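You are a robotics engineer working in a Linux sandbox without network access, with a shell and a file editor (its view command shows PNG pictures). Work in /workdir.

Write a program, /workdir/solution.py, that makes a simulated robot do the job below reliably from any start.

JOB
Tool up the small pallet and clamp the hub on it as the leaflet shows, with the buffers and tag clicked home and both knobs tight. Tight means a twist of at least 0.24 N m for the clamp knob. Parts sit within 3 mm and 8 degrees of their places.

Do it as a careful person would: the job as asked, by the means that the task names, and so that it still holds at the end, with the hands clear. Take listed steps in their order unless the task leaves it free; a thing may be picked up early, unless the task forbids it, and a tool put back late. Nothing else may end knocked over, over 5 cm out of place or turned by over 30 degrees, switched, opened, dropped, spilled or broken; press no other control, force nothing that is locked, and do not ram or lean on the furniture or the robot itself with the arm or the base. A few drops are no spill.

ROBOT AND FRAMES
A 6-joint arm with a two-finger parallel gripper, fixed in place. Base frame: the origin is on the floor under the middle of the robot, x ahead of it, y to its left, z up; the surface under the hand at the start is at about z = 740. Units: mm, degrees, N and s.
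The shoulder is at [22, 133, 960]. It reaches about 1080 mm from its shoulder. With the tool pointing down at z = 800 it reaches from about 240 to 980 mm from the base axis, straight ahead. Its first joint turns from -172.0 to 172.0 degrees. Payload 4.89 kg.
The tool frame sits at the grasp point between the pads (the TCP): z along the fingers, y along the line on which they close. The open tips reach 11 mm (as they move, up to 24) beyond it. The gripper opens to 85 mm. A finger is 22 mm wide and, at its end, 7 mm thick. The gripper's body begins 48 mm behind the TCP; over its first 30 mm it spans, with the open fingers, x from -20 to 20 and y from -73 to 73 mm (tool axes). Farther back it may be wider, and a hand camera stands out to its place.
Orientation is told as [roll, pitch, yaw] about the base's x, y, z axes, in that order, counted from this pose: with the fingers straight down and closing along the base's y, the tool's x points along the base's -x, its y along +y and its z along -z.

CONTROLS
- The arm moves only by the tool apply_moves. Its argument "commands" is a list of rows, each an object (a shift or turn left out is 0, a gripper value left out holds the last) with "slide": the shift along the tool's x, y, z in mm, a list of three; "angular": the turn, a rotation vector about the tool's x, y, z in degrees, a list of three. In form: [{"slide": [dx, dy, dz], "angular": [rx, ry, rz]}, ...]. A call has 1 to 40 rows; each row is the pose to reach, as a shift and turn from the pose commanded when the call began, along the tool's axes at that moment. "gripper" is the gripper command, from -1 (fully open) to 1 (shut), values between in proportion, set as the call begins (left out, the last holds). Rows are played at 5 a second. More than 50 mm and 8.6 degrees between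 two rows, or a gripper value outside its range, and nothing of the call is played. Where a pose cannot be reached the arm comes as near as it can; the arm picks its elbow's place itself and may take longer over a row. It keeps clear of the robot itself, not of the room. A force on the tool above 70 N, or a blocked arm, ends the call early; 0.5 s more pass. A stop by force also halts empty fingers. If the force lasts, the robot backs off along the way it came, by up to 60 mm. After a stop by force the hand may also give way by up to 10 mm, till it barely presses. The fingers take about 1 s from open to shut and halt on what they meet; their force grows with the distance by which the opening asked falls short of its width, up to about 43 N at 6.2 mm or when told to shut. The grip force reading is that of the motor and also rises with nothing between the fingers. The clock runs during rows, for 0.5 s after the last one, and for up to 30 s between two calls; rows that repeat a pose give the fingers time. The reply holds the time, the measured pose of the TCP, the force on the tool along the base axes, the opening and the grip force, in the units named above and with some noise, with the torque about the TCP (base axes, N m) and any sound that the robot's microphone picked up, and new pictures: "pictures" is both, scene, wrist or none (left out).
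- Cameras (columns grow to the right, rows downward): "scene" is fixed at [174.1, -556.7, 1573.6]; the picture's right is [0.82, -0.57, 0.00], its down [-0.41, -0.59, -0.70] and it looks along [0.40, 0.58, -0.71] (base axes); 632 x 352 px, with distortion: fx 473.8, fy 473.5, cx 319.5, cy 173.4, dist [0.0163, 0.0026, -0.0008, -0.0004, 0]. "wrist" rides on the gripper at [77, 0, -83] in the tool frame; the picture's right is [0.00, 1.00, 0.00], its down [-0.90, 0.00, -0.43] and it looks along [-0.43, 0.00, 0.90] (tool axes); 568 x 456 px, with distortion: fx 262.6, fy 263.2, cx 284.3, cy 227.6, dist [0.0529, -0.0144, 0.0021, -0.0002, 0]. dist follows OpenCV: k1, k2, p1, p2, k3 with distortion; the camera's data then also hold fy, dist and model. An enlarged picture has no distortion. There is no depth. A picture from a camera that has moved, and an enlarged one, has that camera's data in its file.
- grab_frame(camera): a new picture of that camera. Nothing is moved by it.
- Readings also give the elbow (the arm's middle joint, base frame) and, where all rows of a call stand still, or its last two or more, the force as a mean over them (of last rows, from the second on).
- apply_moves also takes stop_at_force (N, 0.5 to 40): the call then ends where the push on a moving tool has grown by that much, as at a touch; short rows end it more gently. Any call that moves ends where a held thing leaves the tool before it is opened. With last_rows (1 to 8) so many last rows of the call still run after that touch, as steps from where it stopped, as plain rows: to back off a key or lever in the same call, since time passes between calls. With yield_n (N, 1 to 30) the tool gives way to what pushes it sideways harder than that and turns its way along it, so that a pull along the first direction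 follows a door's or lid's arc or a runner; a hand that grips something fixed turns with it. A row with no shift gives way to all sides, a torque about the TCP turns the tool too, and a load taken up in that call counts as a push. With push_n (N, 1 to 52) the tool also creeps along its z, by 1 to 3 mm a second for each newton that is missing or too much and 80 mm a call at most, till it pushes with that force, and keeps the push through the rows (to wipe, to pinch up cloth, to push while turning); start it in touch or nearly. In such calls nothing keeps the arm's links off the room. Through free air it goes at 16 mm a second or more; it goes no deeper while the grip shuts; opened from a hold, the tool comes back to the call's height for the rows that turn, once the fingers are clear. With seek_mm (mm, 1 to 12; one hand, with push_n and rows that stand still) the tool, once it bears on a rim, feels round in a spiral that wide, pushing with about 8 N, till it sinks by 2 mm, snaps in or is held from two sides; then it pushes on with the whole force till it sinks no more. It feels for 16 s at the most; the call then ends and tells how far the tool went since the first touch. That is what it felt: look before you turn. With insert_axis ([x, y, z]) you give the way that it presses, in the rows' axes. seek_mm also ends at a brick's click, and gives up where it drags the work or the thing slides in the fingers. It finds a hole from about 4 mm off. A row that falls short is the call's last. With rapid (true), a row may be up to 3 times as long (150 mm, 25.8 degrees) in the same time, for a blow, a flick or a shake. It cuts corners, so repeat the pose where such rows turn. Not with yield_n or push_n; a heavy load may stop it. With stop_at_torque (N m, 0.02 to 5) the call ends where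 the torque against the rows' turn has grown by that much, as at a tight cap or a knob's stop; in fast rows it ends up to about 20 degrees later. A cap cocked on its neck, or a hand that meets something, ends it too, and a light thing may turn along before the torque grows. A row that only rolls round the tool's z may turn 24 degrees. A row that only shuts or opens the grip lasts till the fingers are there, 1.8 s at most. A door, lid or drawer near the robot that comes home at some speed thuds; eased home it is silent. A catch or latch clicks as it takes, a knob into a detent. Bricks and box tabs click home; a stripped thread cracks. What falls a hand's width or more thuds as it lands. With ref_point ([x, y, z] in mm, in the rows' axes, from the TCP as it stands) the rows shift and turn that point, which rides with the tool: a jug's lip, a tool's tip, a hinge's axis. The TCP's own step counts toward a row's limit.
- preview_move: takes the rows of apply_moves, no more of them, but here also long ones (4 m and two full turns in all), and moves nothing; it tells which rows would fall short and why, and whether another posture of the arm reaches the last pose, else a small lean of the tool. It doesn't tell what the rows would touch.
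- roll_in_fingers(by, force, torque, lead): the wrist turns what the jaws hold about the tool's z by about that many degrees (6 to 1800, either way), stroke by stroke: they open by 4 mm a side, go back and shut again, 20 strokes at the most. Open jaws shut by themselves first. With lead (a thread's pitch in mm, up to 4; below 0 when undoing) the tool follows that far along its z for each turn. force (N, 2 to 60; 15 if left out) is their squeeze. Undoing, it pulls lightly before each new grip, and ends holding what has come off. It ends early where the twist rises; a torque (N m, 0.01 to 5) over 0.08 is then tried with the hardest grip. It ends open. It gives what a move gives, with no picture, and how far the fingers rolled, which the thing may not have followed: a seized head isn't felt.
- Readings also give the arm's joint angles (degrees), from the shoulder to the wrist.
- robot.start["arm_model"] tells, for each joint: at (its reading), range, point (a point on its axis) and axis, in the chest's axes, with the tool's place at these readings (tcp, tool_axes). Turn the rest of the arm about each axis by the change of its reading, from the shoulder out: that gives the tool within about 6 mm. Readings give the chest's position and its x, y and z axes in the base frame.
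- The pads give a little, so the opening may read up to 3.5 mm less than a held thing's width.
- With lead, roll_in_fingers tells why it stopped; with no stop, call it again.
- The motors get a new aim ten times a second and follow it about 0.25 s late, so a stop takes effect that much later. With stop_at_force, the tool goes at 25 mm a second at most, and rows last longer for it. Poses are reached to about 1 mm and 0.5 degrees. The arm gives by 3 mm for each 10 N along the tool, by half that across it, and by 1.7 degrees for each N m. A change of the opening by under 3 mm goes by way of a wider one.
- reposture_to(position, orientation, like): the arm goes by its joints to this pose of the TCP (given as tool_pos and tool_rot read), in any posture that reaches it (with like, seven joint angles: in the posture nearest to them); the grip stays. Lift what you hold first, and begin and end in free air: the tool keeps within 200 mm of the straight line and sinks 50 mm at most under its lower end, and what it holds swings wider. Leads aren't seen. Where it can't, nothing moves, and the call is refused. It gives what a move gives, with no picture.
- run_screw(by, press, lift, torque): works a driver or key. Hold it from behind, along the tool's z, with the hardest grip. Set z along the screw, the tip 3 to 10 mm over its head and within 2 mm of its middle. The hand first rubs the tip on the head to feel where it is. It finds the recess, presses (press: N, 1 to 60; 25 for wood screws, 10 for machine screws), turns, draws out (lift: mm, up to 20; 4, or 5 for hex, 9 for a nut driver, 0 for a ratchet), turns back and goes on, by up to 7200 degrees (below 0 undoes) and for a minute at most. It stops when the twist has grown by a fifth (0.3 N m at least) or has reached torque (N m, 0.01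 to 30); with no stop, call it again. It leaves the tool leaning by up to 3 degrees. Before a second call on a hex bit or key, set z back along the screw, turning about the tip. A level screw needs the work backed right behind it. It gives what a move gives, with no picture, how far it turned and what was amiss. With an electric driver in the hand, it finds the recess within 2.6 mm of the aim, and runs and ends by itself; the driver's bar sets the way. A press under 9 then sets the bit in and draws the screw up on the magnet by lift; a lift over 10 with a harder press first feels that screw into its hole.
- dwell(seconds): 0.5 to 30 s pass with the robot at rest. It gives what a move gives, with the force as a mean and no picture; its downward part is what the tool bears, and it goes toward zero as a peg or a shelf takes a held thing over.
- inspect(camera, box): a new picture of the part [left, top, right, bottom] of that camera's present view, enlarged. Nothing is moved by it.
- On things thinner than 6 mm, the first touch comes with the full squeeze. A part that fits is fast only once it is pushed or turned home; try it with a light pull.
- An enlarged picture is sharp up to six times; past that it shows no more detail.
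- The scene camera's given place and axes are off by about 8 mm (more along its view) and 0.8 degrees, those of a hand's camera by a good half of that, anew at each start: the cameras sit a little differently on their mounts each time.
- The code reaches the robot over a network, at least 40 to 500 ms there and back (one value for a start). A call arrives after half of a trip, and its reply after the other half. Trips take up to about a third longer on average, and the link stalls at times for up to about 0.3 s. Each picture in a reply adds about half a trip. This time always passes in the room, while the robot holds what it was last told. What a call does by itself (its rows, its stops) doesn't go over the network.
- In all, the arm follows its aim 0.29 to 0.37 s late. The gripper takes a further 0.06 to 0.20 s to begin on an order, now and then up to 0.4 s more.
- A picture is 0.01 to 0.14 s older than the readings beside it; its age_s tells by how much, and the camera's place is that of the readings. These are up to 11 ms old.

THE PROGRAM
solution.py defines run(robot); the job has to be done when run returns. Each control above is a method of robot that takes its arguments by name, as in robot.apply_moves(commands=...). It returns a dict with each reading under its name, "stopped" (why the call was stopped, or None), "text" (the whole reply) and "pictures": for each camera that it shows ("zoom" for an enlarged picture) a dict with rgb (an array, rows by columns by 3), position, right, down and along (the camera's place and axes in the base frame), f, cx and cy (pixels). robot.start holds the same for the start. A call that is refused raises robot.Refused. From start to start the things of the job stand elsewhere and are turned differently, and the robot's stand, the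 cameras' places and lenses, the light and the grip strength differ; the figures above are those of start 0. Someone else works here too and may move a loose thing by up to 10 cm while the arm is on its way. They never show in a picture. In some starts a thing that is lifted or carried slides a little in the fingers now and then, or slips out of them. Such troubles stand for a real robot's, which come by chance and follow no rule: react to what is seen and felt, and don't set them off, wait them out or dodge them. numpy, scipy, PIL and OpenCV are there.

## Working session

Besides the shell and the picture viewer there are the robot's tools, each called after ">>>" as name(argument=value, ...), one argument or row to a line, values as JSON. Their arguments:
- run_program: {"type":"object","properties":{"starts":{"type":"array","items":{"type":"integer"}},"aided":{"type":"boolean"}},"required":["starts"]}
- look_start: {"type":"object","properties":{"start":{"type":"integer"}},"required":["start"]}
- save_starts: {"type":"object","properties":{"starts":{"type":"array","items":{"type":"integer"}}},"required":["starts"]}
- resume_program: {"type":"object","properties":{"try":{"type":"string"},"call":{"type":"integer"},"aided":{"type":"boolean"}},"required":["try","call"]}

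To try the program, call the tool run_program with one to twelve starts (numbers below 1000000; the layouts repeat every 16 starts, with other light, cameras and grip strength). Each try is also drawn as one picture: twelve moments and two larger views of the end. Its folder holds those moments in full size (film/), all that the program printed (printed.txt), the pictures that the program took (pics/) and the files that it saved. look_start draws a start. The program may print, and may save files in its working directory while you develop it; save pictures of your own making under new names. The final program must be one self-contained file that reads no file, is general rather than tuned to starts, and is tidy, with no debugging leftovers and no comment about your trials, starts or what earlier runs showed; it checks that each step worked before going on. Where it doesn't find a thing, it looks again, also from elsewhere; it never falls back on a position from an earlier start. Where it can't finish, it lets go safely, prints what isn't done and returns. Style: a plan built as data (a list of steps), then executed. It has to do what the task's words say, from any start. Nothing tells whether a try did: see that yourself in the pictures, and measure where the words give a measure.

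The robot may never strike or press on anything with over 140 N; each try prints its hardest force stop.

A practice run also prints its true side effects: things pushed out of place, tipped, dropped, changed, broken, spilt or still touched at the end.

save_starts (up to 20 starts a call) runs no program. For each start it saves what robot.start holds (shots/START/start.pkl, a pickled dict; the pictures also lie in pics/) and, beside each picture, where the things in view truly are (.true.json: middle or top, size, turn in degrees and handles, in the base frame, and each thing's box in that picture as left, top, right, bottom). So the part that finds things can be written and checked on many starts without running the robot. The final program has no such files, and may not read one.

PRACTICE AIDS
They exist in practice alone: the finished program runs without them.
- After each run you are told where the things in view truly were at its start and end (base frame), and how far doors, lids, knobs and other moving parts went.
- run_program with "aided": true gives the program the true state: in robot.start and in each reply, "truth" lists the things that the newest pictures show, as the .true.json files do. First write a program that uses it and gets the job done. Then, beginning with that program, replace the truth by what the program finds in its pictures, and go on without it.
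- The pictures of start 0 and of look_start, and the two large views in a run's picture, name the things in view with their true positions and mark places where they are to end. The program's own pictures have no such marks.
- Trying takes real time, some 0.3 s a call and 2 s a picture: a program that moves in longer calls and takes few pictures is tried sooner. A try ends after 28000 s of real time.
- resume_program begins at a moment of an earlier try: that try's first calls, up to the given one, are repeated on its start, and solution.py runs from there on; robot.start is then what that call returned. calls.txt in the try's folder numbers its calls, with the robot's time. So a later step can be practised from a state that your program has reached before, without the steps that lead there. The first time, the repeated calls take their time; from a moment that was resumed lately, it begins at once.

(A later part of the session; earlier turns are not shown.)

```bash
cd /workdir && cat src/40_bench.py
```

```text
# ---------------------------------------------------------------- the bench

def hand_balls(opening):
    """Balls (x, y, z, radius) in the tool frame that cover the gripper and its camera."""
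    half, tip = opening / 2, finger_reach(opening)
    balls = [(0, y, -68, 21) for y in (-50, -25, 0, 25, 50)]
    balls += [(0, 0, -100, 42), (0, 0, -130, 42), (83, 0, -96, 31), (55, 0, -115, 24)]
    for side in (-1, 1):
        balls += [(x, side * (half + 3.5), tip - back, 3.5)
                  for x in (-8, -4, 0, 4, 8) for back in (3.5, 8, 14, 20, 27, 34)]
        for x in (-4, 4):
            balls += [(x, side * (half + 9), tip - back, 5) for back in (13, 20, 27, 34)]
            balls += [(x, side * (half + 13), tip - 47, 12)]
            balls += [(x, side * y, z, 15)
                      for y, z in np.linspace((half + 22, tip - 56), (55, -64), 3)]
    return np.array(balls, float)


@dataclass(eq=False)
class Sighting:
    part: Part
    frame: np.ndarray
    score: float

    @property
    def middle(self):
        return carry(self.frame, self.part.shape.middle)


class Bench:
    """What is known of the table: where things are, and how to move among them."""

    def __init__(self, robot, parts):
        self.arm = Arm(robot)
        self.wanted = list(parts)
        self.lens = robot.start["pictures"]["wrist"]
        self.mount, self.tint = np.zeros(7), np.ones(3)
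        self.camera_in_tool = inverse(self.arm.tool) @ View(self.lens, self.mount, self.tint).given
        scene = robot.start["pictures"]["scene"]
        self.centre = (scene["position"]
                       + scene["along"] * (TABLE_Z - scene["position"][2]) / scene["along"][2])
        self.table, self.scans = TABLE_Z, 0
        self.pallet = self.leaflet = None
        self.assembly = list(BARE_PALLET)
        self.clutter = self.boards = self.occupied = np.zeros((0, 3))
        self.loose, self.dismissed = [], []
        self.held = None  # a Sighting in the tool frame

    def on_table(self, point):
        return np.r_[point[:2], self.table]

    def picture(self, box_):
        reply = self.arm.robot.inspect(camera="wrist", box=[int(round(edge)) for edge in box_])
        view = View(reply["pictures"]["zoom"], self.mount, self.tint)
        view.tool = view.given @ inverse(self.camera_in_tool)
        view.screens = finger_model(view.tool, self.arm.opening)
        return view

    def look(self, point, radius):
        """An enlarged picture of what lies within radius of the point."""
        height, width = self.lens["rgb"].shape[:2]
        camera = self.arm.tool @ self.camera_in_tool @ pose(self.mount[:3], turn(*self.mount[3:6]))
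        local = carry(inverse(camera), point)
        middle = [self.lens["cx"], self.lens["cy"]] + self.lens["f"] * local[:2] / local[2]
        half = np.clip(self.lens["f"] * radius / local[2], height / 12, height / 2.1)
        half = np.array([half * width / height, half])
        middle = np.clip(middle, half, [width, height] - half)
        return self.picture([*(middle - half), *(middle + half)])

    def look_wide(self):
        """Two pictures that cover the camera's view beyond the fingertips."""
        height, width = self.lens["rgb"].shape[:2]
        return [self.picture([left, 0.1 * height, left + width / 2, 0.6 * height])
                for left in (0, width / 2)]

    def fixtures(self):
        placed = [(self.assembly, self.pallet), (LEAFLET, self.leaflet)]
        return [(shape, frame @ place) for model, frame in placed if frame is not None
                for shape, place in model]

    def obstacles(self, without=None):
        points = [self.clutter, [(0, 0, 0)]]
        points += [carry(other.frame, other.part.shape.skin)
                   for other in self.loose if other is not without]
        if self.pallet is not None:
            points += [carry(self.pallet @ place, shape.skin) for shape, place in self.assembly]
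        if self.leaflet is not None:
            points.append(carry(self.leaflet, LEAFLET_FACE))
        return cKDTree(np.vstack(points), balanced_tree=False, compact_nodes=False)

    def clearance(self, tool, balls, obstacles, enough=20.0):
        """The gap that the arm and these balls on the tool leave; -inf out of reach."""
        posture = self.arm.posture(tool)
        if posture is None:
            return -np.inf
        balls = np.vstack([np.c_[carry(tool, balls[:, :3]), balls[:, 3]], posture[1]])
        bulky = balls[:, 3] > 6
        gaps = [enough, np.min(balls[bulky, 2] - balls[bulky, 3]) - self.table]
        for group in (balls[bulky], balls[~bulky]):
            distances = obstacles.query(group[:, :3], distance_upper_bound=enough + group[:, 3].max())
            gaps.append(np.min(distances[0] - group[:, 3]))
        return min(gaps)

    def moving_balls(self):
        balls = hand_balls(self.arm.opening)
        if self.held:
            points = carry(self.held.frame, self.held.part.shape.skin)
            points = points[::max(1, len(points) // 150)]
            balls = np.vstack([balls, np.c_[points, np.ones(len(points))]])
        return balls

    def waypoint(self, tool, z, radius):
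        """The pose raised to z and drawn in to radius, or as far as the arm's reach demands."""
        at = tool[:3, 3]
        for drawn in np.arange(min(radius, self.arm.radius(at)), 300, -10):
            result = pose(self.arm.around(drawn, self.arm.bearing(at), max(z, at[2])), tool[:3, :3])
            if self.arm.posture(result):
                return result
        return tool

    def way_out(self, tool, balls, obstacles):
        """The end of the clearest straight way from this pose into the open."""
        def merit(way):
            gaps = [self.clearance(shifted(tool, share * way), balls, obstacles, 80.0)
                    for share in np.linspace(0.1, 1, 10)]
            return 10 * min(*gaps, 15) + gaps[-1]

        return shifted(tool, max((140 * spoke + rise * UP for spoke in compass(12)
                                  for rise in (10, 50, 120)), key=merit))

    def routes(self, goal, balls, obstacles):
        """Lists of stops that lead to the goal: straight, ever higher, and by a way out first."""
        start = self.arm.aim
        for leave, enter in ((False, False), (True, False), (False, True), (True, True)):
            first = self.way_out(start, balls, obstacles) if leave else start
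            last = self.way_out(goal, balls, obstacles) if enter else goal
            for height, radius in product((0, 110, 150, 200, 270, 340), (np.inf, 800, 650)):
                z = max(height + self.table, min(first[2, 3], last[2, 3]))
                yield [start, first, self.waypoint(first, z, np.inf), self.waypoint(first, z, radius),
                       self.waypoint(last, z, radius), self.waypoint(last, z, np.inf), last, goal]

    def travel(self, goal):
        """Goes to the goal by the first route that is well clear, or else by the clearest."""
        arm, balls, obstacles = self.arm, self.moving_balls(), self.obstacles()
        ends = [(self.clearance(end, balls, obstacles), end[:2, 3]) for end in (arm.aim, goal)]
        if ends[1][0] < 0:
            raise Setback("the place is out of reach")

        def shortfall(tool):
            wanted = min(15.0, *(max(gap, -10) - 1.5 + 0.2 * length(tool[:2, 3] - at)
                                 for gap, at in ends))
            return (wanted - self.clearance(tool, balls, obstacles)) / max(wanted, 3)

        least, chosen = 0.8, None
        for stops in self.routes(goal, balls, obstacles):
            path = [tool for a, b in zip(stops, stops[1:]) if not np.allclose(a, b)
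                    for tool in arm.sweep(a, b)] or [goal]
            if all(shortfall(tool) < least for tool in path):
                least, chosen = max(map(shortfall, path)), path
            if least <= 0:
                break
        if chosen is None:
            raise Setback("no clear route was found")
        arm.go(chosen)

    def visit(self, choices):
        """Goes to the first of these poses that is in reach and well clear; tells if there was one."""
        balls, obstacles = self.moving_balls(), self.obstacles()
        goal = next((tool for tool in choices if self.clearance(tool, balls, obstacles) > 15), None)
        if goal is not None:
            self.travel(goal)
        return goal is not None

    def viewpoints(self, point, offsets, rotations=()):
        """Tool poses that have the point at one of these places in the tool frame."""
        bearing = self.arm.bearing(point)
        spares = [tool_rotation(bearing + spin, tilt) for spin, tilt in
                  ((0, 0), (60, 0), (-60, 0), (150, 0), (-160, 0), (0, 15), (0, 30), (0, 42))]
        return [pose(point - rotation @ offset, rotation)
                for group in (rotations, spares) for offset in offsets for rotation in group]

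    def scan(self):
        """Pictures of the whole table from three arcs round the base, from new places each time."""
        arm, views = self.arm, []
        spread, inward = [(1.0, 0), (0.75, 60), (1.2, 25)][self.scans % 3]
        self.scans += 1
        arm.grip(85)
        middle = arm.bearing(self.centre)
        for radius, turns in ((440, (-42, 0, 42)), (630, (48, 16, -16, -48)),
                              (820, (-50, -30, -10, 10, 30, 50))):
            for bearing in middle + spread * np.array(turns):
                if self.visit([pose(arm.around(radius - inward, bearing, TABLE_Z + 315),
                                    tool_rotation(bearing))]):
                    views += self.look_wide()
        return views

    def scan_near(self, point):
        """Pictures of the surroundings of the point, from several sides."""
        views = []
        if not self.held:
            self.arm.grip(85)
        for ahead, aside in ((-70, -80), (-70, 80), (50, 0)):
            if self.visit(self.viewpoints(point, [(ahead, aside, 290), (ahead, aside, 230)])):
                views += self.look_wide()
        if not views:
            raise Setback("the place cannot be seen")
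        return views

    def calibrate_camera(self):
        views, deck = [], carry(self.pallet, DECK * UP)
        for spin, tilt, offset in ((0, 0, (40, 90, 170)), (0, 0, (40, -90, 170)),
                                   (-100, 15, (20, 0, 190)), (0, -15, (30, 0, 150)),
                                   (80, 0, (20, 0, 230)), (150, 0, (10, 0, 170))):
            rotation = tool_rotation(self.arm.bearing(deck) + spin, tilt)
            if self.visit([pose(deck - rotation @ offset + rise * UP, rotation) for rise in (0, 70)]):
                views.append(self.look(deck, 140))
        if len(views) < 4:
            raise Setback("the pallet cannot be seen from enough sides")
        mount, pallet, misfit = calibrate(views, self.pallet)
        if misfit > 0.6:
            raise Setback("the camera could not be calibrated on the pallet")
        self.mount, self.table = mount, pallet[2, 3]
        self.pallet = orient_pallet([view.remount(mount) for view in views], self.assembly,
                                    pose(pallet[:3, 3], turn(z=heading(pallet[:3, 0]))))[1]

    def map_clutter(self, views):
        """Marks what is large and not of the table's colour as an obstacle."""
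        def patches(masks, height, width):
            points = grid(self.on_table(self.centre) + height * UP, 750, 3.0)
            found = np.uint8(blend(views, masks, points)[0] > 0.6)
            brush = cv2.getStructuringElement(cv2.MORPH_ELLIPSE, (width // 3,) * 2)
            _, labels, stats, _ = cv2.connectedComponentsWithStats(
                cv2.morphologyEx(found, cv2.MORPH_OPEN, brush))
            points = points[(labels > 0) & (stats[labels, cv2.CC_STAT_AREA] * 9 > 2600)]
            return points[self.off_pallet(points) > 0.5 * height]

        self.boards = patches([view.colour("wood") for view in views], 18, 15)
        dark = patches([np.float32(view.shade() < 0.5) for view in views], 50, 15)
        flat = patches([view.colour("blue") for view in views], 4, 45)
        self.clutter = np.vstack([flat, self.boards, self.boards - 7 * UP, self.boards - 14 * UP]
                                 + [dark - drop * UP for drop in range(0, 50, 10)])

    def is_bare(self, points):
        """Which points lie within the stretch of table on which things have been seen."""
        hull = ConvexHull(self.occupied[:, :2]).equations
        return (points[:, :2] @ hull[:, :2].T + hull[:, 2]).max(1) < 0

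    def off_pallet(self, points):
        """How far points lie beyond the pallet's outline."""
        return (np.abs(carry(inverse(self.pallet), points)) - PLATE.hull.max(0))[..., :2].max(-1)

    def floors(self, point):
        """The heights at which something may rest here: on the table, or on or in a plate."""
        off_hole = min(length(carry(inverse(self.pallet), point)[:2] - hole) for hole, _ in RINGS)
        off_board = np.min(length(self.boards[:, :2] - point[:2]), initial=np.inf)
        heights = [(0, self.off_pallet(point) > -10), (DECK, self.off_pallet(point) < 8),
                   (DECK - 9, off_hole < 12), (18, off_board < 8), (8.5, off_board < 8)]
        return [self.table + height for height, possible in heights if possible]

    def take_stock(self, views, centre, reach, fallen=None):
        """Renews the list of loose parts round about centre; the fallen kind may lie in any way."""
        views = [view.behind(self.fixtures()[1:]) for view in views]
        centre = self.on_table(centre)
        found = [old for old in self.loose if np.abs(old.middle - centre)[:2].max() > reach - 10
                 or len(nearest_views(views, old.middle, 2)) < 2
                 or not (is_upright(old.frame) or old.part is fallen)]
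        for part in dict.fromkeys(self.wanted):
            rests = part.rests if part is fallen else [pose()]
            for score, frame in detect(views, part, centre, reach, rests, self.floors):
                new = Sighting(part, frame, score)
                doubts = sum(old.part is part and length(old.middle - new.middle) < 25
                             for old in self.dismissed)
                new.score -= 0.12 * doubts
                if new.score > 0.58 and not self.is_fitted(new):
                    found.append(new)
        self.loose = []
        for new in sorted(found, key=lambda sighting: -sighting.score):
            if self.lacks(new.part) and all(
                    length(new.middle - other.middle) > 0.45 * (new.part.width + other.part.width)
                    for other in self.loose):
                self.loose.append(new)

    def is_fitted(self, sighting):
        """Whether the sighting is of a stud, or of a part that is in its place."""
        return any(length((self.pallet @ place)[:2, 3] - sighting.middle[:2]) < 14
                   for _, place in self.assembly[1:])

    def lacks(self, part, score=0.0):
        """Whether fewer parts of the kind have been seen, at that score, than are still wanted."""
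        return (sum(seen.part is part and seen.score > score for seen in self.loose)
                < self.wanted.count(part))

    def search_round(self, point, part):
        self.take_stock(self.scan_near(self.on_table(point)), point, 240, fallen=part)

    def survey(self, fallen=None):
        """Looks over the whole table, and calibrates the camera if that is still to do."""
        views = self.scan()
        if self.leaflet is None or not self.mount.any():
            pixels = np.vstack([view.rgb[::8, ::8].reshape(-1, 3) for view in views]) + 1
            cast = np.median(pixels / pixels.mean(1, keepdims=True), 0)
            self.tint = self.tint * cast
            for view in views:
                view.rgb /= cast
            score, pallet = find_pallet(views, self.assembly, self.on_table(self.centre), 600)
            if score < 0.18:
                raise Setback("the pallet was not found")
            self.pallet, self.centre = pallet, self.on_table(pallet[:3, 3])
            self.leaflet = find_leaflet(views, self.centre, self.arm.bearing(self.centre))[1]
            self.calibrate_camera()
            for view in views:
                view.remount(self.mount)
            self.leaflet = find_leaflet(views, self.centre, self.arm.bearing(self.centre))[1]
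        self.map_clutter([view.behind(self.fixtures()[1:]) for view in views])
        self.loose = []
        self.take_stock(views, self.centre, 750, fallen)
        self.occupied = np.vstack([self.occupied, carry(self.pallet, PLATE.hull)]
                                  + [seen.middle for seen in self.loose if seen.score > 0.8])

    def past_held(self, view):
        """The view, with the part in the hand as a screen."""
        return view.behind([(self.held.part.shape, view.tool @ self.held.frame)] if self.held else [])

    def track_pallet(self, views):
        """Renews the pallet's pose; if it is not where it was, finds it again and gives way."""
        views = [self.past_held(view) for view in views]
        score, frame = match(views[-1:], self.assembly, self.pallet, 8, 1.0, 900)
        share, frame = fit(views, self.assembly, frame, (3, 3, 0.7, 0, 0, 2), (3, 1.5, 0.8, 0.4, 0.4))
        if min(match([view], self.assembly, frame, 1, 1.0, 900)[0] for view in views) > 0.4:
            self.pallet = frame
            return
        centre = self.on_table(self.pallet[:3, 3])
        views = [self.past_held(view) for view in self.scan_near(centre)]
        score, frame = find_pallet(views, self.assembly, centre, 350)
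        if score > 0.35:
            self.pallet = frame
        raise Setback("the pallet was not where it had been")
```

```bash
cd /workdir && cat src/20_vision.py; cat dev/lib.py; cat seg.sh brief.sh resume.sh; ls runs | tail -20
```

```text
# ---------------------------------------------------------------- pictures

COLOURS = {  # hue, its tolerance, the least and the most saturation
    "yellow": (52, 14, 0.5, 1), "brass": (48, 14, 0.35, 0.9), "green": (140, 35, 0.25, 1),
    "red": (0, 14, 0.45, 1), "orange": (18, 13, 0.45, 1), "blue": (220, 22, 0.3, 1),
    "grey": (0, 181, 0, 0.28), "wood": (42, 22, 0.2, 1)}
FINGER, KNUCKLE, LINKAGE = box(22, 14, -38, 0), box(28, 26, -54, -36), box(40, 60, -100, -52)


def finger_reach(opening):
    """How far the fingertips stand beyond the tool point."""
    return np.interp(opening, [0, 20, 34, 50, 68, 85], [24, 24.1, 23.2, 21, 17, 11])


def finger_model(tool, opening):
    return [(shape, tool @ pose((0, side * (opening / 2 + shape.hull[:, 1].max()),
                                 finger_reach(opening))))
            for shape in (FINGER, KNUCKLE, LINKAGE) for side in (-1, 1)]


def sample(image, pixels):
    """The image's values at pixels of any shape; zero outside."""
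    flat = pixels.reshape(-1, 2).astype(np.float32)
    padded = np.pad(flat, ((0, 512 - len(flat) % 512), (0, 0))).reshape(-1, 512, 2)
    values = cv2.remap(image, padded, None, cv2.INTER_LINEAR).reshape(-1, *image.shape[2:])
    return values[:len(flat)].reshape(*pixels.shape[:-1], *image.shape[2:])


class View:
    """An undistorted picture with its camera, and the shapes known to stand in its way."""

    def __init__(self, picture, mount, tint, screens=()):
        self.rgb = np.asarray(picture["rgb"], np.float32) / np.float32(tint)
        axes = np.c_[picture["right"], picture["down"], picture["along"]]
        self.given = pose(picture["position"], Rotation.from_matrix(axes).as_matrix())
        self.given_f = picture["f"]
        self.centre = np.array([picture["cx"], picture["cy"]])
        self.screens = list(screens)
        self.tool = None
        self.cache = {}
        self.remount(mount)

    def remount(self, mount):
        """Corrects the camera by a shift, a turn and a change of focal length in per cent."""
        self.camera = self.given @ pose(mount[:3], turn(*mount[3:6]))
        self.eye = self.camera[:3, 3]
        self.f = self.given_f * (1 + mount[6] / 100)
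        return self

    def behind(self, screens):
        other = copy.copy(self)
        other.screens = self.screens + list(screens)
        return other

    def project(self, points):
        local = (points - self.eye) @ self.camera[:3, :3]
        return self.centre + self.f * local[..., :2] / np.maximum(local[..., 2:], 1)

    def scale(self, point):
        """Pixels to the mm."""
        return self.f / max((point - self.eye) @ self.camera[:3, 2], 1)

    def frames(self, points, border=3):
        pixels = self.project(points)
        return ((pixels > border) & (pixels < np.array(self.rgb.shape[1::-1]) - 1 - border)).all(-1)

    def shows(self, points, screens=()):
        seen = self.frames(points)
        for shape, frame in [*screens, *self.screens]:
            back = inverse(frame)
            seen[seen] = ~shape.hides(carry(back, points[seen]), carry(back, self.eye))
        return seen

    def open_area(self):
        """A mask of the pixels that no screen covers."""
        key = ("open", len(self.screens))
        if key not in self.cache:
            self.cache[key] = np.ones(self.rgb.shape[:2], np.float32)
            for shape, frame in self.screens:
                corners = np.clip(self.project(carry(frame, shape.hull)), -2e4, 2e4)
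                cv2.fillConvexPoly(self.cache[key], cv2.convexHull(np.int32(corners)), 0)
        return self.cache[key]

    def contour(self, model, frame, count=None):
        """The model's edge points in sight, their normals in the picture, and their polarity."""
        placed = [(shape, frame @ place) for shape, place in model]
        rows = []
        for shape, place in placed:
            own = shape.outline(carry(inverse(place), self.eye)).reshape(-1, 3, 3) @ place[:3, :3].T
            own[:, 0] += place[:3, 3]
            rows.append(own)
        rows = np.vstack(rows)
        rows = rows[::max(1, len(rows) // count) if count else 1]
        points, tangents, brighter = rows[self.shows(rows[:, 0], placed)].transpose(1, 0, 2)
        pixels = self.project(points)
        normals = unit(self.project(points + 0.1 * tangents) - pixels)[:, ::-1] * [1, -1]
        polarity = np.sign(((self.project(points + 0.1 * brighter) - pixels) * normals).sum(1))
        return points, normals, polarity * brighter.any(1)

    def colour(self, name):
        """A mask of the pixels of that colour."""
        if name not in self.cache:
            smooth = cv2.GaussianBlur(self.rgb, (0, 0), 0.8)
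            hue, saturation, value = cv2.split(cv2.cvtColor(smooth, cv2.COLOR_RGB2HSV))
            middle, tolerance, least, most = COLOURS[name]
            self.cache[name] = np.float32((np.abs(wrap(hue - middle)) < tolerance) & (value > 22)
                                          & (saturation >= least) & (saturation <= most))
        return self.cache[name]

    def shade(self):
        """Brightness, as a share of the table's."""
        grey = cv2.GaussianBlur(self.rgb.max(2), (0, 0), 1.0)
        light = grey > 0.55 * np.percentile(grey, 85)
        return grey / np.float32(np.median(grey[light]))

    def edge_field(self, blur):
        """Edges as vectors at twice their angle, each no longer than one, spread by blur px."""
        octave = round(2 * np.log2(max(blur, 0.7))) / 2
        if octave not in self.cache:
            blur = 2 ** octave
            smooth = cv2.GaussianBlur(self.rgb, (0, 0), blur)
            gx, gy = (cv2.Sobel(smooth, -1, *order) * (blur / 8) for order in ((1, 0), (0, 1)))
            power = (gx ** 2 + gy ** 2).sum(2)
            field = np.dstack([(gx ** 2 - gy ** 2).sum(2), (2 * gx * gy).sum(2)])
            self.cache[octave] = np.float32(field / (power + 1.5 + 4 * np.median(power))[..., None])
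        return self.cache[octave]

    def find_edges(self, points, normals, polarity, reach):
        """How far along each normal the best edge lies, in px, and how distinct it is."""
        count = int(np.ceil(reach * 2)) + 2
        steps = np.arange(-count, count + 1) / 2
        pixels = self.project(points)[:, None] + steps[:, None] * normals[:, None]
        sideways = normals[:, None, ::-1] * [1, -1]
        if "smooth" not in self.cache:
            self.cache["smooth"] = cv2.GaussianBlur(self.rgb, (0, 0), 0.7)
        profile = sum(sample(self.cache["smooth"], pixels + k * sideways) for k in (-1, 0, 1)) / 3
        slope = profile[:, 2:] - profile[:, :-2]
        strength = np.sqrt((slope ** 2).mean(2)) * (slope.sum(2) * polarity[:, None] >= 0)
        before, here, after = strength[:, :-2], strength[:, 1:-1], strength[:, 2:]
        merit = np.sqrt(here) * (here >= before) * (here > after)
        top = np.arange(len(points)), (merit * np.exp(-(steps[2:-2] / reach) ** 2)).argmax(1)
        bend = np.maximum(2 * here[top] - before[top] - after[top], 1e-6)
        offsets = steps[2:-2][top[1]] + np.clip((after[top] - before[top]) / bend, -1, 1) / 4
        power = merit[top] ** 4
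        return offsets, power / (power + 2.5)


def score_map(views, model, frame, reach, step, count):
    """How well the model's edges agree with the views, over a level square of shifts."""
    shifts = grid((0, 0, 0), reach, step)
    total, weight = np.zeros(shifts.shape[:2]), min(0.15 * count, 30)
    for view in views:
        points, normals, _ = view.contour(model, frame, count)
        if len(points):
            field = view.edge_field(0.5 * step * view.scale(frame[:3, 3]))
            doubled = np.c_[normals[:, 0] ** 2 - normals[:, 1] ** 2, 2 * normals.prod(1)]
            total += np.einsum("yxpk,pk->yx", sample(field, view.project(points + shifts[:, :, None])),
                               doubled)
            weight += len(points)
    return total / weight


def match(views, model, frame, reach, step, count=70):
    """The best score within reach of the frame, and the pose there."""
    scores = score_map(views, model, frame, reach, step, count)
    return scores.max(), shifted(frame, grid((0, 0, 0), reach, step).reshape(-1, 3)[scores.argmax()])


def match_turned(views, part, frame, yaws, reach, step, count=200):
    """As match, with the part also turned about its middle by each of the yaws."""
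    middle = pose(carry(frame, part.shape.middle))
    yaws = yaws if part.period or not is_level(frame) else [0]
    return best(match(views, alone(part), middle @ pose(rot=turn(z=yaw)) @ inverse(middle) @ frame,
                      reach, step, count) for yaw in yaws)


def fit(views, model, frame, slack, reaches=(1.5, 0.8, 0.4, 0.4), axes=None):
    """Draws the model onto the edges in the views; gives the share found and the pose.

    slack tells how far it may be off along and about each of the axes (by default the
    base's, at the model's origin).
    """
    axes = pose(frame[:3, 3]) if axes is None else axes
    stiffness = 1 / np.maximum(slack, 1e-4) ** 2
    change, share, now = np.zeros(6), 0.0, frame
    for reach in reaches:
        slopes, gaps, weights, spreads = [], [], [], []
        for view in views:
            points, normals, polarity = view.contour(model, now)
            if not len(points):
                continue
            scale = view.scale(points.mean(0))
            offsets, distinct = view.find_edges(points, normals, polarity, max(reach * scale, 1.5))
            ways = [np.broadcast_to(axis, points.shape) for axis in axes[:3, :3].T]
            ways += [np.radians(np.cross(axis, points - axes[:3, 3])) for axis in axes[:3, :3].T]
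            moves = view.project(points + 0.01 * np.array(ways)) - view.project(points)
            slopes.append((moves * normals).sum(2).T / 0.01 / scale)
            gaps.append(offsets / scale)
            weights.append(distinct)
            spreads.append(np.full(len(points), max(0.45 * reach, 0.6 / scale)))
        if not slopes:
            return 0.0, frame
        slopes, gaps, weights, spreads = map(np.concatenate, (slopes, gaps, weights, spreads))
        step = np.zeros(6)
        for _ in range(6):
            trust = weights / (spreads ** 2 + (gaps - slopes @ step) ** 2) / 4
            step = np.linalg.solve((slopes.T * trust) @ slopes + np.diag(stiffness),
                                   slopes.T @ (trust * gaps) - stiffness * change)
        change += step
        share = np.sum(weights * np.exp(-((gaps - slopes @ step) / spreads) ** 2 / 4))
        share /= len(gaps) + 5
        now = axes @ pose(change[:3], turn(*change[3:])) @ inverse(axes) @ frame
    return share, now


def blend(views, images, points):
    """The mean over the views of each one's image at these points, and how many show them."""
    total, count = 0, 0
    for view, image in zip(views, images):
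        pixels = view.project(points)
        shown = sample(view.open_area(), pixels)
        total, count = total + shown * sample(image, pixels), count + shown
    return total / np.maximum(count, 1), count


def peaks(values, spacing, least, most):
    """The indices of the highest local maxima of a map."""
    tops = (values == cv2.dilate(values, np.ones((spacing, spacing)))) & (values > least)
    chosen = []
    for index in sorted(map(tuple, np.argwhere(tops)), key=lambda index: -values[index]):
        if len(chosen) < most and all(length(np.subtract(index, c)) > spacing / 2 for c in chosen):
            chosen.append(index)
    return chosen


def nearest_views(views, point, most):
    views = sorted((view for view in views if view.frames(point, 12)),
                   key=lambda view: length(view.eye - point))
    return list(islice((view for view in views if view.shows(point[None])), most))


def coloured_spots(views, part, centre, reach):
    """Places where the part's colour shows, or for a grey part, grey edges."""
    points = grid(centre + 12 * UP, reach, 3.0)
    masks = [view.colour(part.colour) for view in views]
    if part.colour == "grey":
        masks = [cv2.erode(mask, np.ones((5, 5))) * length(view.edge_field(1.0))
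                 for view, mask in zip(views, masks)]
    amount = blend(views, masks, points)[0]
    blur = part.shape.size / 9
    spot = cv2.GaussianBlur(amount, (0, 0), blur) - cv2.GaussianBlur(amount, (0, 0), 3 * blur)
    return [points[index] for index in peaks(spot, 7, 0.03, 40 if part.colour == "grey" else 20)]


def outlined_spots(views, part, centre, reach):
    """Places where edges show that suit the part standing on the table."""
    step, half = 1.6, 18
    scores = np.block([[score_map(nearest_views(views, tile + part.shape.middle, 3), alone(part),
                                  pose(tile), half * step, step, 50) for tile in row]
                       for row in grid(centre, reach, (2 * half + 1) * step)])
    points = grid(centre + 12 * UP, len(scores) // 2 * step, step)
    return [points[index] for index in peaks(scores, 13, 0.18, 35)]


def colour_weight(views, part, frame):
    """One if the part's place in the views has its colour, else less."""
    points = carry(frame, np.vstack([share * part.width * compass(6) + part.waist * UP
                                     for share in (0.2, 0.3, 0.4)]))
    shown = np.concatenate([sample(view.colour(part.colour), view.project(points))[view.shows(points)]
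                            for view in views])
    share = shown.sum() / max(len(shown), 1)
    return np.interp(share, (0.6, 0.85) if part.colour == "grey" else (0, 0.4), (0.2, 1))


def likeness(views, part, frame, slack=(3, 3, 0.8, 0, 0, 3)):
    """How like the part the views look near the frame (about one if it is there), and its pose."""
    share, frame = fit(views, alone(part), frame, slack, axes=pose(carry(frame, part.shape.middle)))
    score = max(match(views, alone(part), frame, 0, 0.8, 200)[0], 0)
    return np.sqrt(score / part.clarity * share / 0.75) * colour_weight(views, part, frame), frame


def recognise(views, part, spot, rests, floors):
    """The likeness and pose of the way of resting at this spot that suits the views best."""
    found = []
    for rest in rests:
        period = part.period if is_level(rest) else 360
        base = shifted(rest, -carry(rest, part.shape.middle) * [1, 1, 0])
        for floor in floors:
            rough = [match(views[:3], alone(part), pose((*spot[:2], floor), turn(z=yaw)) @ base,
                           8 + 0.4 * part.shape.size, 2.0, 60)
                     for yaw in np.arange(0, max(period, 1), 10 if period == 30 else 15)]
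            for _, frame in sorted(rough, key=lambda entry: -entry[0])[:1 + len(rough) // 8]:
                frame = match_turned(views, part, frame, (-6, -3, 0, 3, 6), 2.4, 0.8)[1]
                found.append(likeness(views, part, frame))
    return best(found)


def detect(views, part, centre, reach, rests, floors):
    """Scored poses, best first, of the part resting in the given ways round about centre."""
    spots = outlined_spots(views, part, centre, reach) if part.colour == "grey" else []
    if not spots or len(rests) > 1:
        spots += coloured_spots(views, part, centre, reach)
    found = []
    for spot in spots:
        near = nearest_views(views, spot, 4)
        if near:
            found.append(recognise(near, part, spot, rests, floors(spot)))
    distinct = []
    for score, frame in sorted(found, key=lambda entry: -entry[0]):
        middle = carry(frame, part.shape.middle)
        if all(length(middle - carry(other, part.shape.middle)) > 0.9 * part.width
               for _, other in distinct):
            distinct.append((score, frame))
    return distinct


def orient_pallet(views, model, frame):
    """The score and pose of the pallet, turned end for end if its holes fit better so."""
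    return best((np.mean([match([view], model, way, 4, 1.0, 900)[0] for view in views]), way)
                for way in (frame, frame @ pose(rot=turn(z=180))))


def find_pallet(views, model, centre, reach):
    """The score and pose of the pallet, which shows as a dark rectangle."""
    points = grid(centre + DECK * UP, reach, 4.0)
    dark, count = blend(views, [np.float32(view.shade() < 0.56) for view in views], points)
    dark = np.float32((dark - 0.4) * (count > 0.5))
    tries = []
    for yaw in range(0, 180, 3):
        beyond = (np.abs(grid((0, 0, 0), 180, 4.0) @ turn(z=yaw)) - PLATE.hull.max(0))[..., :2].max(2)
        response = cv2.filter2D(dark, -1, np.float32(2.0 * (beyond < 0) - (beyond < 25)))
        tries.append((response.max(), yaw, points.reshape(-1, 3)[response.argmax()] - DECK * UP))
    _, yaw, at = best(tries)
    near = sorted(views, key=lambda view: -view.frames(at + PLATE.hull / 2).sum())[:3]
    rough = [match(near, model, pose(at, turn(z=yaw + change)), 8, 2.0, 250)
             for change in np.arange(-4.5, 5, 1.5)]
    frame = best(rough)[1]
    return orient_pallet(near, model, fit(near, model, frame, (3, 3, 3, 0, 0, 2), (3, 2, 1, 1))[1])


def find_leaflet(views, centre, bearing):
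    """The score and pose of the leaflet, which stands beyond centre and faces about this way."""
    beyond = centre + 300 * compass(1, bearing)[0]
    tries = []
    for yaw in bearing + np.arange(-48, 49, 4):
        for at in grid(beyond, 160, 160).reshape(-1, 3):
            frame = pose(at, turn(z=yaw))
            near = sorted(views, key=lambda view: -view.frames(carry(frame, LEAFLET_FACE)).sum())
            tries.append(match(near[:6], LEAFLET, frame, 80, 10.0, 40))
    finals = []
    for _, frame in sorted(tries, key=lambda entry: -entry[0])[:8]:
        frame = fit(views, LEAFLET, frame, (15, 15, 0, 0, 0, 4), (16, 12, 8, 5, 3))[1]
        finals.append(match(views, LEAFLET, frame, 3, 3.0, 300))
    return best(finals)


def calibrate(views, pallet):
    """The camera's correction, the pallet's pose and the misfit in px, from views of the rings."""
    holes = np.array([(*hole, DECK) for hole, _ in RINGS])
    unknowns = np.zeros(13)
    spread = np.array([5, 5, 5, 0.6, 0.6, 0.6, 1, 20, 20, 20, 0.3, 0.3, 5])

    def placed(values):
        return pallet @ pose(values[7:10], turn(*values[10:]))

    def misses(values, sightings):
        gaps = [view.remount(values).project(carry(placed(values), holes[seen])) - pixels
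                for view, seen, pixels in sightings]
        return np.r_[np.concatenate(gaps).ravel() / 0.3, values / spread]

    for reach in (16, 4):
        sightings = []
        for view in views:
            view.remount(unknowns)
            start = match([view], BARE_PALLET, placed(unknowns), reach, 2.0, 400)[1]
            share, frame = fit([view], BARE_PALLET, start, (5, 5, 10, 2, 2, 3), (4, 3, 2, 1, 1, 1))
            seen = view.shows(carry(frame, holes))
            if share > 0.5:
                sightings.append((view, seen, view.project(carry(frame, holes[seen]))))
        if len(sightings) < len(views) - 1:
            return unknowns[:7], pallet, np.inf
        solution = least_squares(misses, unknowns, args=(sightings,), x_scale=spread)
        unknowns = solution.x
    return unknowns[:7], placed(unknowns), 0.3 * np.std(solution.fun[:-13])


import sys,glob,json,time,pickle; sys.path.insert(0,'/workdir/dev')
from util import *
np.set_printoptions(suppress=True,linewidth=170,precision=2)
for f in sorted(glob.glob('/workdir/src/[0-8]*.py')): exec(compile(open(f).read(),f,'exec'))
ALL=[BUFFER,TAG,CENTRE_PIN,INDEX_PIN,REST_PAD,HEEL_POST,HUB,STRAP,KNOB]
def truth(i):
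    T={}
    for c in ('scene','wrist'):
        for t in json.load(open(f'/workdir/shots/{i%16}/pics/000_{c}.true.json'))['things']: T[(t['name'],tuple(t['centre']))]=t
    return list(T.values())
def draw(view,model,frame,im=None,col=(255,0,255)):
    im=np.clip(view.rgb,0,255).astype(np.uint8) if im is None else im
    P,_,_=view.contour(model,frame)
    for u,v in view.project(P): cv2.circle(im,(int(round(u*8)),int(round(v*8))),6,col,-1,cv2.LINE_AA,3)
    return im
def sheet(ims,cols,out='/workdir/pics/m.png',scale=1):
    ims=list(ims)+[0*ims[0]]*(-len(ims)%cols)
    im=np.vstack([np.hstack(ims[i:i+cols]) for i in range(0,len(ims),cols)])
    if scale!=1: im=cv2.resize(im,None,fx=scale,fy=scale,interpolation=cv2.INTER_AREA)
    Image.fromarray(im).save(out)
exec(open('/workdir/src/90_plan.py').read())
import re,io,zlib
def rundir(r): return glob.glob(f'/workdir/runs/{r}*')[0]
def state(r,call=None):
    N={'robot':None}
    for k,v in list(globals().items()):
        if isinstance(v,Part): N[k]=v; N[k+'.shape']=v.shape
        elif isinstance(v,Shape): N[k]=v
    for i,st in enumerate(PLAN): N[f'PLAN{i}']=st
    class U(pickle.Unpickler):
        def persistent_load(s,k): return globals()[k[4:]] if k[:4]=='cls:' else np.zeros((*map(int,k[4:].split(',')),3),np.uint8) if k[:4]=='img:' else N[k]
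    cs=sorted(int(re.findall(r'state_(\d+)',f)[0]) for f in glob.glob(rundir(r)+'/state_*'))
    c=max([x for x in cs if x<=call] or cs[:1]) if call else cs[0]
    return U(io.BytesIO(zlib.decompress(open(rundir(r)+f'/state_{c}.bin','rb').read()))).load()[0]
def views_of(r,lo,hi=None,bench=None):
    d=rundir(r); b=bench or state(r,lo).bench; txt=open(d+'/printed.txt').read(); V=[]; op=85
    fs=sorted(glob.glob(d+'/pics/*zoom.png'),key=lambda f:int(f.split('/')[-1].split('_')[0]))
    for l in txt.split('\n'):
        m=re.search(r'#\d+ t.* o ([\d.]+)',l)
        if m: op=float(m[1])
        m=re.search(r'#(\d+) pic(\d+)',l)
        if m and lo<=int(m[1])<=(hi or lo):
            v=View(load(fs[int(m[2])-1]),b.mount,b.tint); v.tool=v.given@inverse(b.camera_in_tool); v.screens=finger_model(v.tool,op); V.append(v)
    return V
#!/bin/bash
# seg.sh RUN FROM TO [v]: log between two calls; v keeps the per-call lines
awk -v a=$2 -v b=$3 '/^      #/{n=substr($1,2)+0} n>=a&&n<=b' /workdir/runs/$1*/printed.txt | { [ "$4" = v ] && cat || grep -v '^      #\|match track'; } | sed 's/  */ /g; s/stop_at_force/saf/; s/stopped in row/STOP/; s/: the force on the tool changed.*//' | cut -c1-${W:-190}
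#!/bin/bash
# brief.sh N: setbacks etc. of the last N runs
cd /workdir; for r in $(ls runs | tail -${1:-1}); do echo "### $r"; awk '/^==/{h=$0} /Setback|CRASH|Error|DONE|tooled up|reseat|set_down|calls [0-9]/{if(h!=""){print h; h=""}; print}' runs/$r/printed.txt | sed 's/  */ /g; s/ t[0-9.]* cpu[0-9]*//' | cut -c1-170; done
#!/bin/bash
# resume.sh TRY CALL [extra files]: builds a solution.py that goes on from a saved state
cd /workdir; t=$1; c=$2; shift; shift
python3 - <<PY > /tmp/state.py
import base64
print("_STATE='%s'"%base64.b64encode(open('runs/$t/state_$c.bin','rb').read()).decode())
print('''
def _go(f,i):
    for step in PLAN[i:]:
        if step is not PLAN[i]: f.begin(step)
        if not persist(lambda: f.attempt(step), 12): print("NOT DONE",step.part.name); return
    print("ALL DONE")
def _run(robot): _go(*_load(_STATE,robot))
''')
PY
./build.sh /tmp/state.py $@
015_start2
015_start4
015_start6
016_start10
016_start11
016_start12
016_start13
016_start14
016_start15
016_start3
016_start4
016_start5
016_start7
016_start8
016_start9
017_start11
017_start4
017_start5
017_start8
017_start9
```

```bash
cd /workdir && ./seg.sh 017_start5 325 425; echo ------; ./seg.sh 017_start11 580 735
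```

```text
 lower left -0.86 xy [-0.09 0.15] []
 pallet [710.3 299.3 740.7] lean0.0 yaw-89.9
 match examine likeness 1.03 [710.6 203.7 747.8] lean0.0 yaw-89.9
 examine [0. 0. 0.] 0.6
== flanged hub (0, 0) call 330 t637.0 cpu79
 stock clamp knob 1.12 [ 799. -132. 754.]; strap clamp 1.10 [501. 166. 746.]; strap clamp 1.09 [448. 532. 747.]; clamp knob 0.97 [820. 545. 754.]; flanged hub 0.91 [835. 703. 757.]
Setback: no flanged hub was in sight.
== flanged hub (0, 0) call 370 t690.3 cpu123
 grasp [237.77 -37. ] r 1047
 match locate likeness 1.04 [835.6 704.5 740.9] lean0.0 yaw7.4
 grasp [237.77 -37. ] r 1048
 match pick likeness 0.79 [835.8 704.6 740.8] lean0.0 yaw32.8
Setback: the flanged hub lies otherwise than it seemed.
== flanged hub (0, 0) call 377 t735.5 cpu124
 grasp [242.76 -37. ] r 1048
 match locate likeness 0.82 [836. 704.6 741.1] lean0.0 yaw36.7
 grasp [236.76 -37. ] r 1048
 match pick likeness 0.81 [836. 704.7 741. ] lean0.0 yaw65.6
Setback: the flanged hub lies otherwise than it seemed.
== flanged hub (0, 0) call 383 t745.3 cpu125
 grasp [235.61 -37. ] r 1048
 match locate likeness 0.82 [835.7 704.3 741.1] lean0.0 yaw73.8
 grasp [243.61 -37. ] r 1048
 match pick likeness 0.77 [836. 704.6 740.8] lean0.0 yaw32.8
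Setback: the flanged hub lies otherwise than it seemed.
== flanged hub (0, 0) call 389 t755.4 cpu126
 grasp [242.85 -37. ] r 1048
 match locate likeness 0.82 [835.8 704.5 741.2] lean0.0 yaw41.2
 grasp [240.85 -37. ] r 1048
 match pick likeness 0.79 [836.1 704.6 741. ] lean0.0 yaw62.6
Setback: the flanged hub lies otherwise than it seemed.
== flanged hub (0, 0) call 395 t765.6 cpu127
 grasp [242.58 -37. ] r 1048
 match locate likeness 0.83 [835.8 704.4 741.3] lean0.0 yaw62.3
 grasp [242.58 -37. ] r 1048
 match pick likeness 0.81 [836. 704.7 741. ] lean0.0 yaw62.6
 inhand 0 [-14.17 0.14 34.22] ax[34.7 0.1] yaw0.2 exp [-13.84 -0. 34.1 ] ax[34.7 0. ] yaw0.1
 set_down [-14.17 0.14 34.22] ax[34.7 0.1] yaw0.2
 inhand 0 [-14.31 0.12 34.43] ax[34.6 0.1] yaw0.2 exp [-14.17 0.14 34.22] ax[34.7 0.1] yaw0.2
== flanged hub (0, 0) call 412 t803.5 cpu129
 grasp [39.87 0. ] r 707
 match locate likeness 0.69 [560.6 497.3 741.4] lean0.2 yaw-136.1
 grasp [33.87 0. ] r 706
 match pick likeness 1.09 [560.5 497.3 741.1] lean0.0 yaw74.9
Setback: the flanged hub lies otherwise than it seemed.
== flanged hub (0, 0) call 418 t813.0 cpu130
 grasp [394.89 0. ] r 706
 match locate likeness 1.02 [560.6 497.3 741.3] lean0.0 yaw74.9
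 grasp [394.89 0. ] r 706
 match pick likeness 1.11 [560.6 497.3 741.3] lean0.0 yaw74.9
------
 set_down [-7.34 0.29 35.64] ax[21.6 -0.2] yaw61.9
 inhand 0 [-7.43 0.29 35.62] ax[21.5 -0.2] yaw61.8 exp [-7.34 0.29 35.64] ax[21.6 -0.2] yaw61.9
== flanged hub (0, 0) call 586 t1140.2 cpu466
 grasp [399.84 0. ] r 724
 match locate likeness 1.08 [502.9 573. 741.3] lean0.5 yaw159.9
 grasp [399.84 0. ] r 724
 match pick likeness 0.84 [502.9 572.9 741.2] lean0.0 yaw12.0
Setback: the flanged hub lies otherwise than it seemed.
== flanged hub (0, 0) call 592 t1147.9 cpu467
 grasp [41.97 0. ] r 724
 match locate likeness 0.79 [502.9 572.9 741.4] lean0.0 yaw4.3
 grasp [43.97 0. ] r 724
 match pick likeness 0.91 [502.9 572.8 741.2] lean0.0 yaw67.6
Setback: the flanged hub lies otherwise than it seemed.
== flanged hub (0, 0) call 598 t1156.1 cpu467
 grasp [407.63 0. ] r 724
 match locate likeness 1.08 [503.1 573.1 741.3] lean0.0 yaw69.9
 grasp [401.63 0. ] r 724
 match pick likeness 0.8 [503. 573. 740.8] lean0.0 yaw17.9
Setback: the flanged hub lies otherwise than it seemed.
== flanged hub (0, 0) call 604 t1164.3 cpu468
 grasp [37.94 0. ] r 724
 match locate likeness 0.79 [503.1 572.9 741.4] lean0.0 yaw10.3
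 grasp [39.94 0. ] r 724
 match pick likeness 1.06 [502.9 573. 740.9] lean0.0 yaw69.8
Setback: the flanged hub lies otherwise than it seemed.
== flanged hub (0, 0) call 610 t1172.3 cpu469
 grasp [399.85 0. ] r 724
 match locate likeness 1.08 [502.8 573. 741.2] lean0.0 yaw69.9
 grasp [399.85 0. ] r 724
 match pick likeness 0.82 [502.7 573. 741.1] lean0.0 yaw15.1
Setback: the flanged hub lies otherwise than it seemed.
== flanged hub (0, 0) call 616 t1180.3 cpu469
 grasp [45.08 0. ] r 724
 match locate likeness 0.79 [502.8 573. 741.3] lean0.0 yaw14.9
 grasp [45.08 0. ] r 724
 match pick likeness 1.05 [502.9 572.8 741. ] lean0.0 yaw69.7
Setback: the flanged hub lies otherwise than it seemed.
== flanged hub (0, 0) call 622 t1188.4 cpu470
 grasp [399.71 0. ] r 724
 match locate likeness 1.08 [503.1 572.9 741.4] lean0.0 yaw69.9
 grasp [399.71 0. ] r 724
 match pick likeness 0.82 [503. 572.9 741.3] lean0.0 yaw36.7
Setback: the flanged hub lies otherwise than it seemed.
== flanged hub (0, 0) call 628 t1196.4 cpu471
 grasp [46.66 0. ] r 724
 match locate likeness 0.78 [503. 573. 741.2] lean0.0 yaw32.5
 grasp [42.66 0. ] r 724
 match pick likeness 0.81 [502.9 573. 741. ] lean0.0 yaw15.5
Setback: the flanged hub lies otherwise than it seemed.
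== flanged hub (0, 0) call 634 t1204.5 cpu471
 grasp [35.47 0. ] r 724
 match locate likeness 0.79 [502.6 573. 741.3] lean0.0 yaw7.0
 grasp [37.47 0. ] r 724
 match pick likeness 0.82 [502.6 572.8 741.3] lean0.0 yaw12.5
 inhand 0 [ 0. 0.24 38.78] ax[ 0.2 -0. ] yaw-150.3 exp [-0.5 0. 38.73] ax[ 0.1 -0. ] yaw-150.3
 pallet [658.6 350.6 740.5] lean0.0 yaw-90.1
 pallet [658.6 350.6 740.4] lean0.0 yaw-90.2
 inhand 0 [ 0.05 0.24 38.76] ax[ 0.2 -0.1] yaw-150.2 exp [ 0. 0.24 38.78] ax[ 0.2 -0. ] yaw-150.3
 lower left 5.81 xy [0.74 0.9 ] []
 lower left 6.31 xy [0.62 0.04] []
 lower left 6.11 xy [-0.02 -0.08] []
 lower left 6.21 xy [-0.14 0.16] []
 lower left 6.21 xy [-0.01 -0.22] []
 lower left 6.21 xy [0.49 0.13] []
 lower left 6.21 xy [ 0.57 -0.35] []
 lower left 6.21 xy [-0.11 -0.13] []
 lower left 6.31 xy [0.21 0.75] []
 lower left 6.91 xy [0.25 0.09] []
 lower left 6.01 xy [-0.07 0.41] []
Setback: the flanged hub did not go into its place.
== flanged hub (0, 0) call 684 t1274.7 cpu473
 pallet [657.3 351.1 740.9] lean0.0 yaw-90.1
 pallet [657.1 351. 740.5] lean0.0 yaw-90.1
 inhand 0 [ 2.03 0.31 39.14] ax[-6.4 -0. ] yaw-150.1 exp [ 0. 0.24 38.78] ax[ 0.2 -0. ] yaw-150.3
 lower left 6.08 xy [-0.01 0.06] []
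 lower left 5.58 xy [0.87 0.4 ] []
 lower left 5.58 xy [0.64 0.07] []
 lower left 5.58 xy [0.22 0.02] []
 lower left 5.78 xy [-0.45 0.74] []
 lower left 5.88 xy [ 0.24 -0.72] []
 lower left 5.48 xy [0.53 0.21] []
 lower left 5.48 xy [0.35 0.93] []
 lower left 6.08 xy [0.06 0. ] []
 lower left 6.28 xy [ 0.39 -0.56] []
 lower left 6.08 xy [ 0.19 -0.22] []
Setback: the flanged hub did not go into its place.
== flanged hub (0, 0) call 724 t1328.7 cpu474
 set_down [ 2.03 0.31 39.14] ax[-6.4 -0. ] yaw-150.1
 inhand 0 [ 1.79 0.44 40.41] ax[-7. -0.1] yaw-150.0 exp [ 2.03 0.31 39.14] ax[-6.4 -0. ] yaw-150.1
== flanged hub (0, 0) call 730 t1339.7 cpu474
 grasp [20.11 0. ] r 509
 match locate likeness 0.47 [460.3 310.7 745.7] lean0.1 yaw-18.3
```

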